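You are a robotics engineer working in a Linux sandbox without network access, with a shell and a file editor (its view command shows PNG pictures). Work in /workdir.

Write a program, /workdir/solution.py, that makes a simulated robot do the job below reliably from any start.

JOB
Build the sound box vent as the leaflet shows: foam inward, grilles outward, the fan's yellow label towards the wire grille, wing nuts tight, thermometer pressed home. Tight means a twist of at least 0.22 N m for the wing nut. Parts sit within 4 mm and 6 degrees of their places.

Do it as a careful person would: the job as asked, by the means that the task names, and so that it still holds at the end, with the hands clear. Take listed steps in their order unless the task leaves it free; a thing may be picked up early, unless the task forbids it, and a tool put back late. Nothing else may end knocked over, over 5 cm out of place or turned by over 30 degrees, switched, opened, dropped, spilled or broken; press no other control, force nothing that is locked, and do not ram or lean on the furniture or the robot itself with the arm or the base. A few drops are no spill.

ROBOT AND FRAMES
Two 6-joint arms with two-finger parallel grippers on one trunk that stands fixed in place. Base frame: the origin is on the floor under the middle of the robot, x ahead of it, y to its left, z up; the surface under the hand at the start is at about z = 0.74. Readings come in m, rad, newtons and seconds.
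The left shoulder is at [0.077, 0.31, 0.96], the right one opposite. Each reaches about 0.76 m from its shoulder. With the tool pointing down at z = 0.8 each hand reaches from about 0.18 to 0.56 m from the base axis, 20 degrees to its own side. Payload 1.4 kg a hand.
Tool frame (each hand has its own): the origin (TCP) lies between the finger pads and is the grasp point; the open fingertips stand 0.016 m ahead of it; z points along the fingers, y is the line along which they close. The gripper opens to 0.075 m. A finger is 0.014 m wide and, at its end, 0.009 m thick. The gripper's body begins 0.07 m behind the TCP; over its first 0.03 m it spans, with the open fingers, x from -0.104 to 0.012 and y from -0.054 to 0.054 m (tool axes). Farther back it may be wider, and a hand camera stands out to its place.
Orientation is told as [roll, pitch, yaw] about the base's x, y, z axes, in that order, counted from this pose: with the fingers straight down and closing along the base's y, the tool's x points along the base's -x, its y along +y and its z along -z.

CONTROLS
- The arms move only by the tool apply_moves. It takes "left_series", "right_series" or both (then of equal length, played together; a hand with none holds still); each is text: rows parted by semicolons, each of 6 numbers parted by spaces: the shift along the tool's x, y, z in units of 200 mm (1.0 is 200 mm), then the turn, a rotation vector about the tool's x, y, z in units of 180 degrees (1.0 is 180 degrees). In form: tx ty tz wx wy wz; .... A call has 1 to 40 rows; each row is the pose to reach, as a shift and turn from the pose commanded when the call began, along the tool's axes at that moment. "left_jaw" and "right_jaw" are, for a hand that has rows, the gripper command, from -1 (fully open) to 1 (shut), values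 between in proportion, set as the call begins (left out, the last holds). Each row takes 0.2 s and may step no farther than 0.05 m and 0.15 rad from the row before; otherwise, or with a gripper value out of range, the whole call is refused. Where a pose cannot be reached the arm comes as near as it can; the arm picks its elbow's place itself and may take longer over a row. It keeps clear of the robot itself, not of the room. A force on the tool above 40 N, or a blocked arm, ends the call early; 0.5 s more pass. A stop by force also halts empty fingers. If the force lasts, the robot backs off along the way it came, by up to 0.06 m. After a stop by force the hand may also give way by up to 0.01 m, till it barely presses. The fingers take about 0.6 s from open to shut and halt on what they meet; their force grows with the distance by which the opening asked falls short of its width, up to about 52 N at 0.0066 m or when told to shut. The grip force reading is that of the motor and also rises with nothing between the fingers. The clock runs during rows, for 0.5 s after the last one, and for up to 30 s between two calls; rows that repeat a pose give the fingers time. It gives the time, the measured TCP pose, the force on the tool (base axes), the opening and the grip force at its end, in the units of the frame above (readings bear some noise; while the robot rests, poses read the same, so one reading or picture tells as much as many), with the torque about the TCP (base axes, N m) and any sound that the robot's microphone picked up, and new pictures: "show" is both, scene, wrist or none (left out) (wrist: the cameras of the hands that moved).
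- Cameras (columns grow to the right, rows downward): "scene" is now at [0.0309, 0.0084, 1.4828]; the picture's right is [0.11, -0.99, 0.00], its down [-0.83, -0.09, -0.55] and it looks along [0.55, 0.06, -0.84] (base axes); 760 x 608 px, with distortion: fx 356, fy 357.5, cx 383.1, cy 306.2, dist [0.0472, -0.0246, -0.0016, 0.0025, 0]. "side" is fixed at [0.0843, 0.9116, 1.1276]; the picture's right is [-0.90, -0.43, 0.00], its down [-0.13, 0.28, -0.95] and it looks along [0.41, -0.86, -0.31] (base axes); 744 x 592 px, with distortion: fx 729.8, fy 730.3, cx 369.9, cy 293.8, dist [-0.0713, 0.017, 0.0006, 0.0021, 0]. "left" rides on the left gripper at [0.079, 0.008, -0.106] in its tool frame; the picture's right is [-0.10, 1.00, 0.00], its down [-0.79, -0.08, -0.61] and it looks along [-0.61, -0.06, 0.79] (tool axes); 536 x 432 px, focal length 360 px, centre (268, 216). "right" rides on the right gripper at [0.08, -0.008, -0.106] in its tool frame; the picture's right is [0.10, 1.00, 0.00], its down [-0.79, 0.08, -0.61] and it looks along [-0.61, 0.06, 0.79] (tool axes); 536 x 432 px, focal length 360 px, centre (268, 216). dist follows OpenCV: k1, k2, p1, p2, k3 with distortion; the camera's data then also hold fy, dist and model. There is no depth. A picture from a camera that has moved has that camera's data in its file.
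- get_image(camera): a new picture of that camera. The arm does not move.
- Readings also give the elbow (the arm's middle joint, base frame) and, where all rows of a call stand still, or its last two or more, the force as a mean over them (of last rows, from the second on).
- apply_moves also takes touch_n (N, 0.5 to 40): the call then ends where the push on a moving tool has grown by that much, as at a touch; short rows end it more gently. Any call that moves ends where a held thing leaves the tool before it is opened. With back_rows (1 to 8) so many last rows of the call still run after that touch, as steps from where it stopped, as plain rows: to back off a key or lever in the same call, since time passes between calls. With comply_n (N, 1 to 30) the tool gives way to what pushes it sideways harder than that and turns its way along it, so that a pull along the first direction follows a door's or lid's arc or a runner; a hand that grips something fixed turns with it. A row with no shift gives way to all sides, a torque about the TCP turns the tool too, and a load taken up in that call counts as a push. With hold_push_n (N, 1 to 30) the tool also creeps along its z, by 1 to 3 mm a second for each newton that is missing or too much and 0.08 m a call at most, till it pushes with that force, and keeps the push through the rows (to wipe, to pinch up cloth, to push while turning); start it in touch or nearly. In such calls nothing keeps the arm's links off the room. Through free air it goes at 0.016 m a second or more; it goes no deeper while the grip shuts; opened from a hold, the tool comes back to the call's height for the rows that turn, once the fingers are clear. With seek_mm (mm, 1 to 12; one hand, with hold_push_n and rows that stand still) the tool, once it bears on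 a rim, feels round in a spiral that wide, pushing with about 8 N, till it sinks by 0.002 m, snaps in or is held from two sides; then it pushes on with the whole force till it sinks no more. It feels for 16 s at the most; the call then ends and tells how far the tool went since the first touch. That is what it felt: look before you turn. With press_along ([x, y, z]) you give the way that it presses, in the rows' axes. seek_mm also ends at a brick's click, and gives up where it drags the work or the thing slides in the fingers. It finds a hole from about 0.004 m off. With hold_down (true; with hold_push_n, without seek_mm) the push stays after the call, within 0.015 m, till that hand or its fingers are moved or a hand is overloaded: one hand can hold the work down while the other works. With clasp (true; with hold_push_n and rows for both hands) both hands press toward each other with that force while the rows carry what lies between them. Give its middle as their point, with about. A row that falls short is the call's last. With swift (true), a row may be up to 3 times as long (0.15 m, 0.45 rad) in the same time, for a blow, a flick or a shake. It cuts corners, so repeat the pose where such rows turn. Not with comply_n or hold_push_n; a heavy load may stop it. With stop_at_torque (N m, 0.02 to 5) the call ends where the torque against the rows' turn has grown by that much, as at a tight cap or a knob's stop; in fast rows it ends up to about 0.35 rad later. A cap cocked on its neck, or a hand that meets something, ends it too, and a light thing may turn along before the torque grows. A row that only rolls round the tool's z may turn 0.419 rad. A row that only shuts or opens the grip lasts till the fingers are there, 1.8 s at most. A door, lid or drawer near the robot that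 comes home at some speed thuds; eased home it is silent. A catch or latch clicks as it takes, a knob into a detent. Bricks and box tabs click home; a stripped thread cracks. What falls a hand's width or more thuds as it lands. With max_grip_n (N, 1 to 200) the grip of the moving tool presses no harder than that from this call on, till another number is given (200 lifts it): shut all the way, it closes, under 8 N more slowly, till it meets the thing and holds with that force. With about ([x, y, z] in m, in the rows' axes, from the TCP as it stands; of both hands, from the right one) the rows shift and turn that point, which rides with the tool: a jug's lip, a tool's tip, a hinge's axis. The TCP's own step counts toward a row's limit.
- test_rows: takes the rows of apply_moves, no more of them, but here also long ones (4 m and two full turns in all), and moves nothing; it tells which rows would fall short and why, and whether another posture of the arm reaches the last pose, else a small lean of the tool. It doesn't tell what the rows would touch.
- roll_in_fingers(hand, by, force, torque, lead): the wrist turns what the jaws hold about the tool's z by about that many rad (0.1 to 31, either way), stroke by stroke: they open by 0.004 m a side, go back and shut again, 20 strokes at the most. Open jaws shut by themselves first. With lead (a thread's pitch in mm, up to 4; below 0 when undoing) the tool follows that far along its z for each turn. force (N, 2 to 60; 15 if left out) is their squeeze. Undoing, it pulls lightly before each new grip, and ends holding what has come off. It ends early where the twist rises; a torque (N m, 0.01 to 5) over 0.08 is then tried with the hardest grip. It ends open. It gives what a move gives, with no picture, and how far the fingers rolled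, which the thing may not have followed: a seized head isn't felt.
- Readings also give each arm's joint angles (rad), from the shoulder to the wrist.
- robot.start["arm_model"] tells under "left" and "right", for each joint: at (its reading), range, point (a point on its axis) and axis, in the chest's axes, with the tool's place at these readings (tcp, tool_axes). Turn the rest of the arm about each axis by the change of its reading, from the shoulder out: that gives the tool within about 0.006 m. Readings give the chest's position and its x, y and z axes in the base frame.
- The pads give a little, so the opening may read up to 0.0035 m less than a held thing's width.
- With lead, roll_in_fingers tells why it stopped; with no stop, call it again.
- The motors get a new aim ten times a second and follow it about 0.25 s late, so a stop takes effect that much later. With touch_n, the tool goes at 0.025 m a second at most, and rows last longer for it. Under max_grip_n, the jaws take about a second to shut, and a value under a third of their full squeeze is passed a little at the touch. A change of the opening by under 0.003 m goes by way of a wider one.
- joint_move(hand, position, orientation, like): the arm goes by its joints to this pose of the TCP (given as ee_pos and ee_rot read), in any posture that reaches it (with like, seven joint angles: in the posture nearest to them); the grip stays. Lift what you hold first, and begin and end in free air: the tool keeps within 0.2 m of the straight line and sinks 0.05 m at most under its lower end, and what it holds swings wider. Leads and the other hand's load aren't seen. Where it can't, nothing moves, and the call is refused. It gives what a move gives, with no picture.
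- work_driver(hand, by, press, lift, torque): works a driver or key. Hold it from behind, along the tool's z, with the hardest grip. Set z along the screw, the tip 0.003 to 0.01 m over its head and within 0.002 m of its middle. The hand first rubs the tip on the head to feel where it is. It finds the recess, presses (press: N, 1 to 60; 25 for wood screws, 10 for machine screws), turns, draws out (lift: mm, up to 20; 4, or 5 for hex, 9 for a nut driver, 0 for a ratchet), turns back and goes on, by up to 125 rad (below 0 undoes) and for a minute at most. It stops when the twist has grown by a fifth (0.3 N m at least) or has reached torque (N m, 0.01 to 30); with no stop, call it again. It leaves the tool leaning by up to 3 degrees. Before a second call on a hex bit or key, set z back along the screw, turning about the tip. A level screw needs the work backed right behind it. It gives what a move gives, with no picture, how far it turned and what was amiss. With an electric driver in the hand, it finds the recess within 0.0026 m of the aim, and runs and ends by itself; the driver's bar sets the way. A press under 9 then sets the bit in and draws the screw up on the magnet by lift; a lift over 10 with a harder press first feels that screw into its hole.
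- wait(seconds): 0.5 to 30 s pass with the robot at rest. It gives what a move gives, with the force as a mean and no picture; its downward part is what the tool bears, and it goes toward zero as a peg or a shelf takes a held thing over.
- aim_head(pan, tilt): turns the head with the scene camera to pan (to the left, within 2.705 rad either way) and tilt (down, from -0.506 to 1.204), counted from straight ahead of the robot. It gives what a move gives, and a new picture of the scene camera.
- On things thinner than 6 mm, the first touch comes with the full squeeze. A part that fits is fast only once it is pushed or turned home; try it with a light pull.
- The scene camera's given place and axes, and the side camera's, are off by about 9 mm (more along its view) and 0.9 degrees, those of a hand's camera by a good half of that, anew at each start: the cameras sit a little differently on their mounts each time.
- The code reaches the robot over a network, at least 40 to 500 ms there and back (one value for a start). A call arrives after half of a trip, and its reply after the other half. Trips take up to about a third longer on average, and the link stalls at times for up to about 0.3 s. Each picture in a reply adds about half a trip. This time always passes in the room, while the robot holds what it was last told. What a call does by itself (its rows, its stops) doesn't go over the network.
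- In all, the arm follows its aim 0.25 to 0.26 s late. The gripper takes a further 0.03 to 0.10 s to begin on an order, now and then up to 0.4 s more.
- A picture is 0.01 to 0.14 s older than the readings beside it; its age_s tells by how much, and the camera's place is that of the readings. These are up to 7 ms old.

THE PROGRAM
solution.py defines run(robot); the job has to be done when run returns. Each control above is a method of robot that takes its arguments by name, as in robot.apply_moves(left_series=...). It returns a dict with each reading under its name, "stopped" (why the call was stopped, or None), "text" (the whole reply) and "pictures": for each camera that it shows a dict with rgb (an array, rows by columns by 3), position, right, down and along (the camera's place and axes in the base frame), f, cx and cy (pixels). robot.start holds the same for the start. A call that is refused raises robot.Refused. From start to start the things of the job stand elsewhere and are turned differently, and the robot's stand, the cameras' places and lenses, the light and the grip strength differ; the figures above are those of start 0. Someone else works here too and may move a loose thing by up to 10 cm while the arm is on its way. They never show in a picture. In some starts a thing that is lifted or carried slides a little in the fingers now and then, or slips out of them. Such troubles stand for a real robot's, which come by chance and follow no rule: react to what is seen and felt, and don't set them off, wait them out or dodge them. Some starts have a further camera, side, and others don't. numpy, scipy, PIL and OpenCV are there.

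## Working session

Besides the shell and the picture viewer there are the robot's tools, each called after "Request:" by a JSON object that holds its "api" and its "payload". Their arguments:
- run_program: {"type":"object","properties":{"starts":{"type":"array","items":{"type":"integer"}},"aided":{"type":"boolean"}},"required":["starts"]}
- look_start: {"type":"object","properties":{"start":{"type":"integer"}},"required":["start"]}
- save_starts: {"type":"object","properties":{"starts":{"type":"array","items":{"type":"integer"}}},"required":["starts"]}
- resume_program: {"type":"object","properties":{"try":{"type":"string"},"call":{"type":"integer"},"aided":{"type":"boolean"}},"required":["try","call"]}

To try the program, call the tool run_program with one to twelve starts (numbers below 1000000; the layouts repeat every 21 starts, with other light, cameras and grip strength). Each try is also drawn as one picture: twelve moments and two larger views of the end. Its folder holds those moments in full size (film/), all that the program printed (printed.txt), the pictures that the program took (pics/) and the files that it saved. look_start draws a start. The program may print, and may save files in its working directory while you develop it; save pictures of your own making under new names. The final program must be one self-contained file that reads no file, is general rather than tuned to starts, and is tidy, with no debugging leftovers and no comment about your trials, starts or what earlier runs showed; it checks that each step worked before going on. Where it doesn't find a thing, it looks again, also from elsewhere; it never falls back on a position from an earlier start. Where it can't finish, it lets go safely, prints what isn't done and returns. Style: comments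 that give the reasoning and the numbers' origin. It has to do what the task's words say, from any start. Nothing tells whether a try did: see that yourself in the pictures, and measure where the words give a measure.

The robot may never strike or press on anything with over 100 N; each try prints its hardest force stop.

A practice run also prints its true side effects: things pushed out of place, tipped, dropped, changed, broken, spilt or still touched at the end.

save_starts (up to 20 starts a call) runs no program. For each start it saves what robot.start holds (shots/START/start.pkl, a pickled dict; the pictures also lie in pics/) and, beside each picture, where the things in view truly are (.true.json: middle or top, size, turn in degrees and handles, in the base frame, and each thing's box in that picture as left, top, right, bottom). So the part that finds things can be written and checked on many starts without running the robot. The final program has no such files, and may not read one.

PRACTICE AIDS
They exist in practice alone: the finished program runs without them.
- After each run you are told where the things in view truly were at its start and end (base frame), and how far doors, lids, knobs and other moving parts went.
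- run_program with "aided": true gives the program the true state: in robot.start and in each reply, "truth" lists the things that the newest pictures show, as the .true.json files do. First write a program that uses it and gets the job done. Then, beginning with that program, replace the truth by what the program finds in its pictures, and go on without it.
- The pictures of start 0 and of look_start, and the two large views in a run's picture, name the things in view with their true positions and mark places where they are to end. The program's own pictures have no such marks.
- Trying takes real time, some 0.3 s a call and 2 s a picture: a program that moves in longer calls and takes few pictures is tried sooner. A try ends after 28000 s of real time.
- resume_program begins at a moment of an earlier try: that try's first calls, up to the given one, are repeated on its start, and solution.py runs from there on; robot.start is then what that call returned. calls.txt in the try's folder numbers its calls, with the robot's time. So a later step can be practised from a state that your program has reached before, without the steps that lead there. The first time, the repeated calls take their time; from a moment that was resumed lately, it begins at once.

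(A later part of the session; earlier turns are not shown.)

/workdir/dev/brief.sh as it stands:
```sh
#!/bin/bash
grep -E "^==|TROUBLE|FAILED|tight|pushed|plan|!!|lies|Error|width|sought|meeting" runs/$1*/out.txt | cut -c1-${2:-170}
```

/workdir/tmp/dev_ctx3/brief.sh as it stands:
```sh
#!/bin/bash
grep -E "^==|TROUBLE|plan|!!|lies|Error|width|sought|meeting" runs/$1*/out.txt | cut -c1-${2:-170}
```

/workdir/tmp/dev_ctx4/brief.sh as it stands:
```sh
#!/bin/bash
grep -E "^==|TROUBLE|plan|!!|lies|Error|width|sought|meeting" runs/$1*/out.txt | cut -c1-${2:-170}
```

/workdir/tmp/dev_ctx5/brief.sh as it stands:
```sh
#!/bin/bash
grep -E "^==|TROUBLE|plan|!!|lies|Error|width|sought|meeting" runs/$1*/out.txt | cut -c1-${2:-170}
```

Request:
{"api": "run_program", "payload": {"starts": [108,119], "aided": true}}

```text
start 108: the program ran to its end; ended at 2211 s after 1325 calls; force stops 0; side effects: sv nut2 is still touched; picture: runs/023_start108/film.png
truly, at the start (base frame, m): vent floor middle [0.385, 0.1, 0.807], turned -90.0 degrees; side wall middle [0.479, 0.474, 0.797], turned 0.0 degrees; side wall middle [0.479, 0.419, 0.797], turned 0.0 degrees; foam baffle middle [0.374, 0.359, 0.797], turned 0.0 degrees; foam baffle middle [0.479, 0.359, 0.797], turned 0.0 degrees; foam baffle middle [0.371, 0.603, 0.788], turned 18.0 degrees; louvre panel middle [0.361, 0.301, 0.797], turned 0.0 degrees; wire grille panel middle [0.597, 0.3, 0.797], turned 0.0 degrees; blue dust filter middle [0.479, 0.302, 0.797], turned 0.0 degrees; cooling fan middle [0.439, -0.204, 0.818], turned -77.0 degrees; vent lid middle [0.59, 0.1, 0.755], turned -90.0 degrees; rubber buffer middle [0.321, -0.121, 0.782], turned -90.0 degrees; rubber buffer middle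 [0.321, -0.176, 0.782], turned -90.0 degrees; rubber buffer middle [0.32, -0.231, 0.782], turned -90.0 degrees; rubber buffer middle [0.32, -0.286, 0.782], turned -90.0 degrees; wing nut middle [0.381, -0.121, 0.787], turned 0.0 degrees
truly, at the end (base frame, m): vent floor middle [0.36, 0.095, 0.807], turned -92.0 degrees; side wall middle [0.414, 0.093, 0.795], turned 88.0 degrees; side wall middle [0.307, 0.097, 0.795], turned -92.0 degrees; foam baffle middle [0.346, 0.098, 0.795], turned -2.0 degrees; foam baffle middle [0.372, 0.047, 0.795], turned -2.0 degrees; foam baffle middle [0.376, 0.147, 0.795], turned -2.0 degrees; louvre panel middle [0.365, 0.237, 0.795], turned 178.0 degrees; wire grille panel middle [0.354, -0.047, 0.795], turned -2.0 degrees; blue dust filter middle [0.364, 0.195, 0.795], turned -2.0 degrees; cooling fan middle [0.356, -0.003, 0.786], turned -2.0 degrees; vent lid middle [0.358, 0.096, 0.865], turned -92.0 degrees; rubber buffer middle [0.281, -0.04, 0.855], turned 177.0 degrees; rubber buffer middle [0.428, -0.046, 0.872], turned 174.0 degrees; rubber buffer middle [0.438, 0.23, 0.872], turned 179.0 degrees; rubber buffer middle [0.292, 0.236, 0.855], turned 178.0 degrees; wing nut middle [0.282, -0.04, 0.869], turned -68.0 degrees

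start 119: the program ran to its end; ended at 2451 s after 1234 calls; force stops 0; side effects: sv nut2 on the floor; picture: runs/023_start119/film.png
truly, at the start (base frame, m): vent floor middle [0.354, -0.087, 0.807], turned -91.0 degrees; side wall middle [0.502, 0.338, 0.797], turned -1.0 degrees; side wall middle [0.501, 0.283, 0.797], turned -1.0 degrees; foam baffle middle [0.329, 0.408, 0.788], turned -5.0 degrees; foam baffle middle [0.5, 0.223, 0.797], turned -1.0 degrees; foam baffle middle [0.531, 0.414, 0.788], turned -25.0 degrees; louvre panel middle [0.381, 0.167, 0.797], turned -1.0 degrees; wire grille panel middle [0.617, 0.163, 0.797], turned -1.0 degrees; blue dust filter middle [0.499, 0.166, 0.797], turned -1.0 degrees; cooling fan middle [0.493, -0.426, 0.818], turned -47.0 degrees; vent lid middle [0.624, -0.06, 0.755], turned -90.0 degrees; rubber buffer middle [0.341, -0.303, 0.782], turned -91.0 degrees; rubber buffer middle [0.341, -0.358, 0.782], turned -91.0 degrees; rubber buffer middle [0.34, -0.413, 0.782], turned -91.0 degrees; rubber buffer middle [0.34, -0.468, 0.782], turned -91.0 degrees; wing nut middle [0.401, -0.304, 0.787], turned -1.0 degrees
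truly, at the end (base frame, m): vent floor middle [0.355, -0.091, 0.807], turned -91.0 degrees; side wall middle [0.409, -0.092, 0.795], turned 89.0 degrees; side wall middle [0.301, -0.089, 0.795], turned -91.0 degrees; foam baffle middle [0.37, -0.039, 0.795], turned -1.0 degrees; foam baffle middle [0.367, -0.139, 0.795], turned -2.0 degrees; foam baffle middle [0.341, -0.088, 0.795], turned -1.0 degrees; louvre panel middle [0.358, 0.051, 0.795], turned 179.0 degrees; wire grille panel middle [0.351, -0.232, 0.795], turned -1.0 degrees; blue dust filter middle [0.357, 0.01, 0.795], turned -1.0 degrees; cooling fan middle [0.352, -0.189, 0.786], turned -1.0 degrees; vent lid middle [0.354, -0.09, 0.864], turned -91.0 degrees; rubber buffer middle [0.278, -0.227, 0.855], turned 178.0 degrees; rubber buffer middle [0.424, -0.231, 0.868], turned 176.0 degrees; rubber buffer middle [0.43, 0.046, 0.868], turned -179.0 degrees; rubber buffer middle [0.285, 0.049, 0.856], turned -153.0 degrees; wing nut middle [0.278, -0.227, 0.869], turned -36.0 degrees
```

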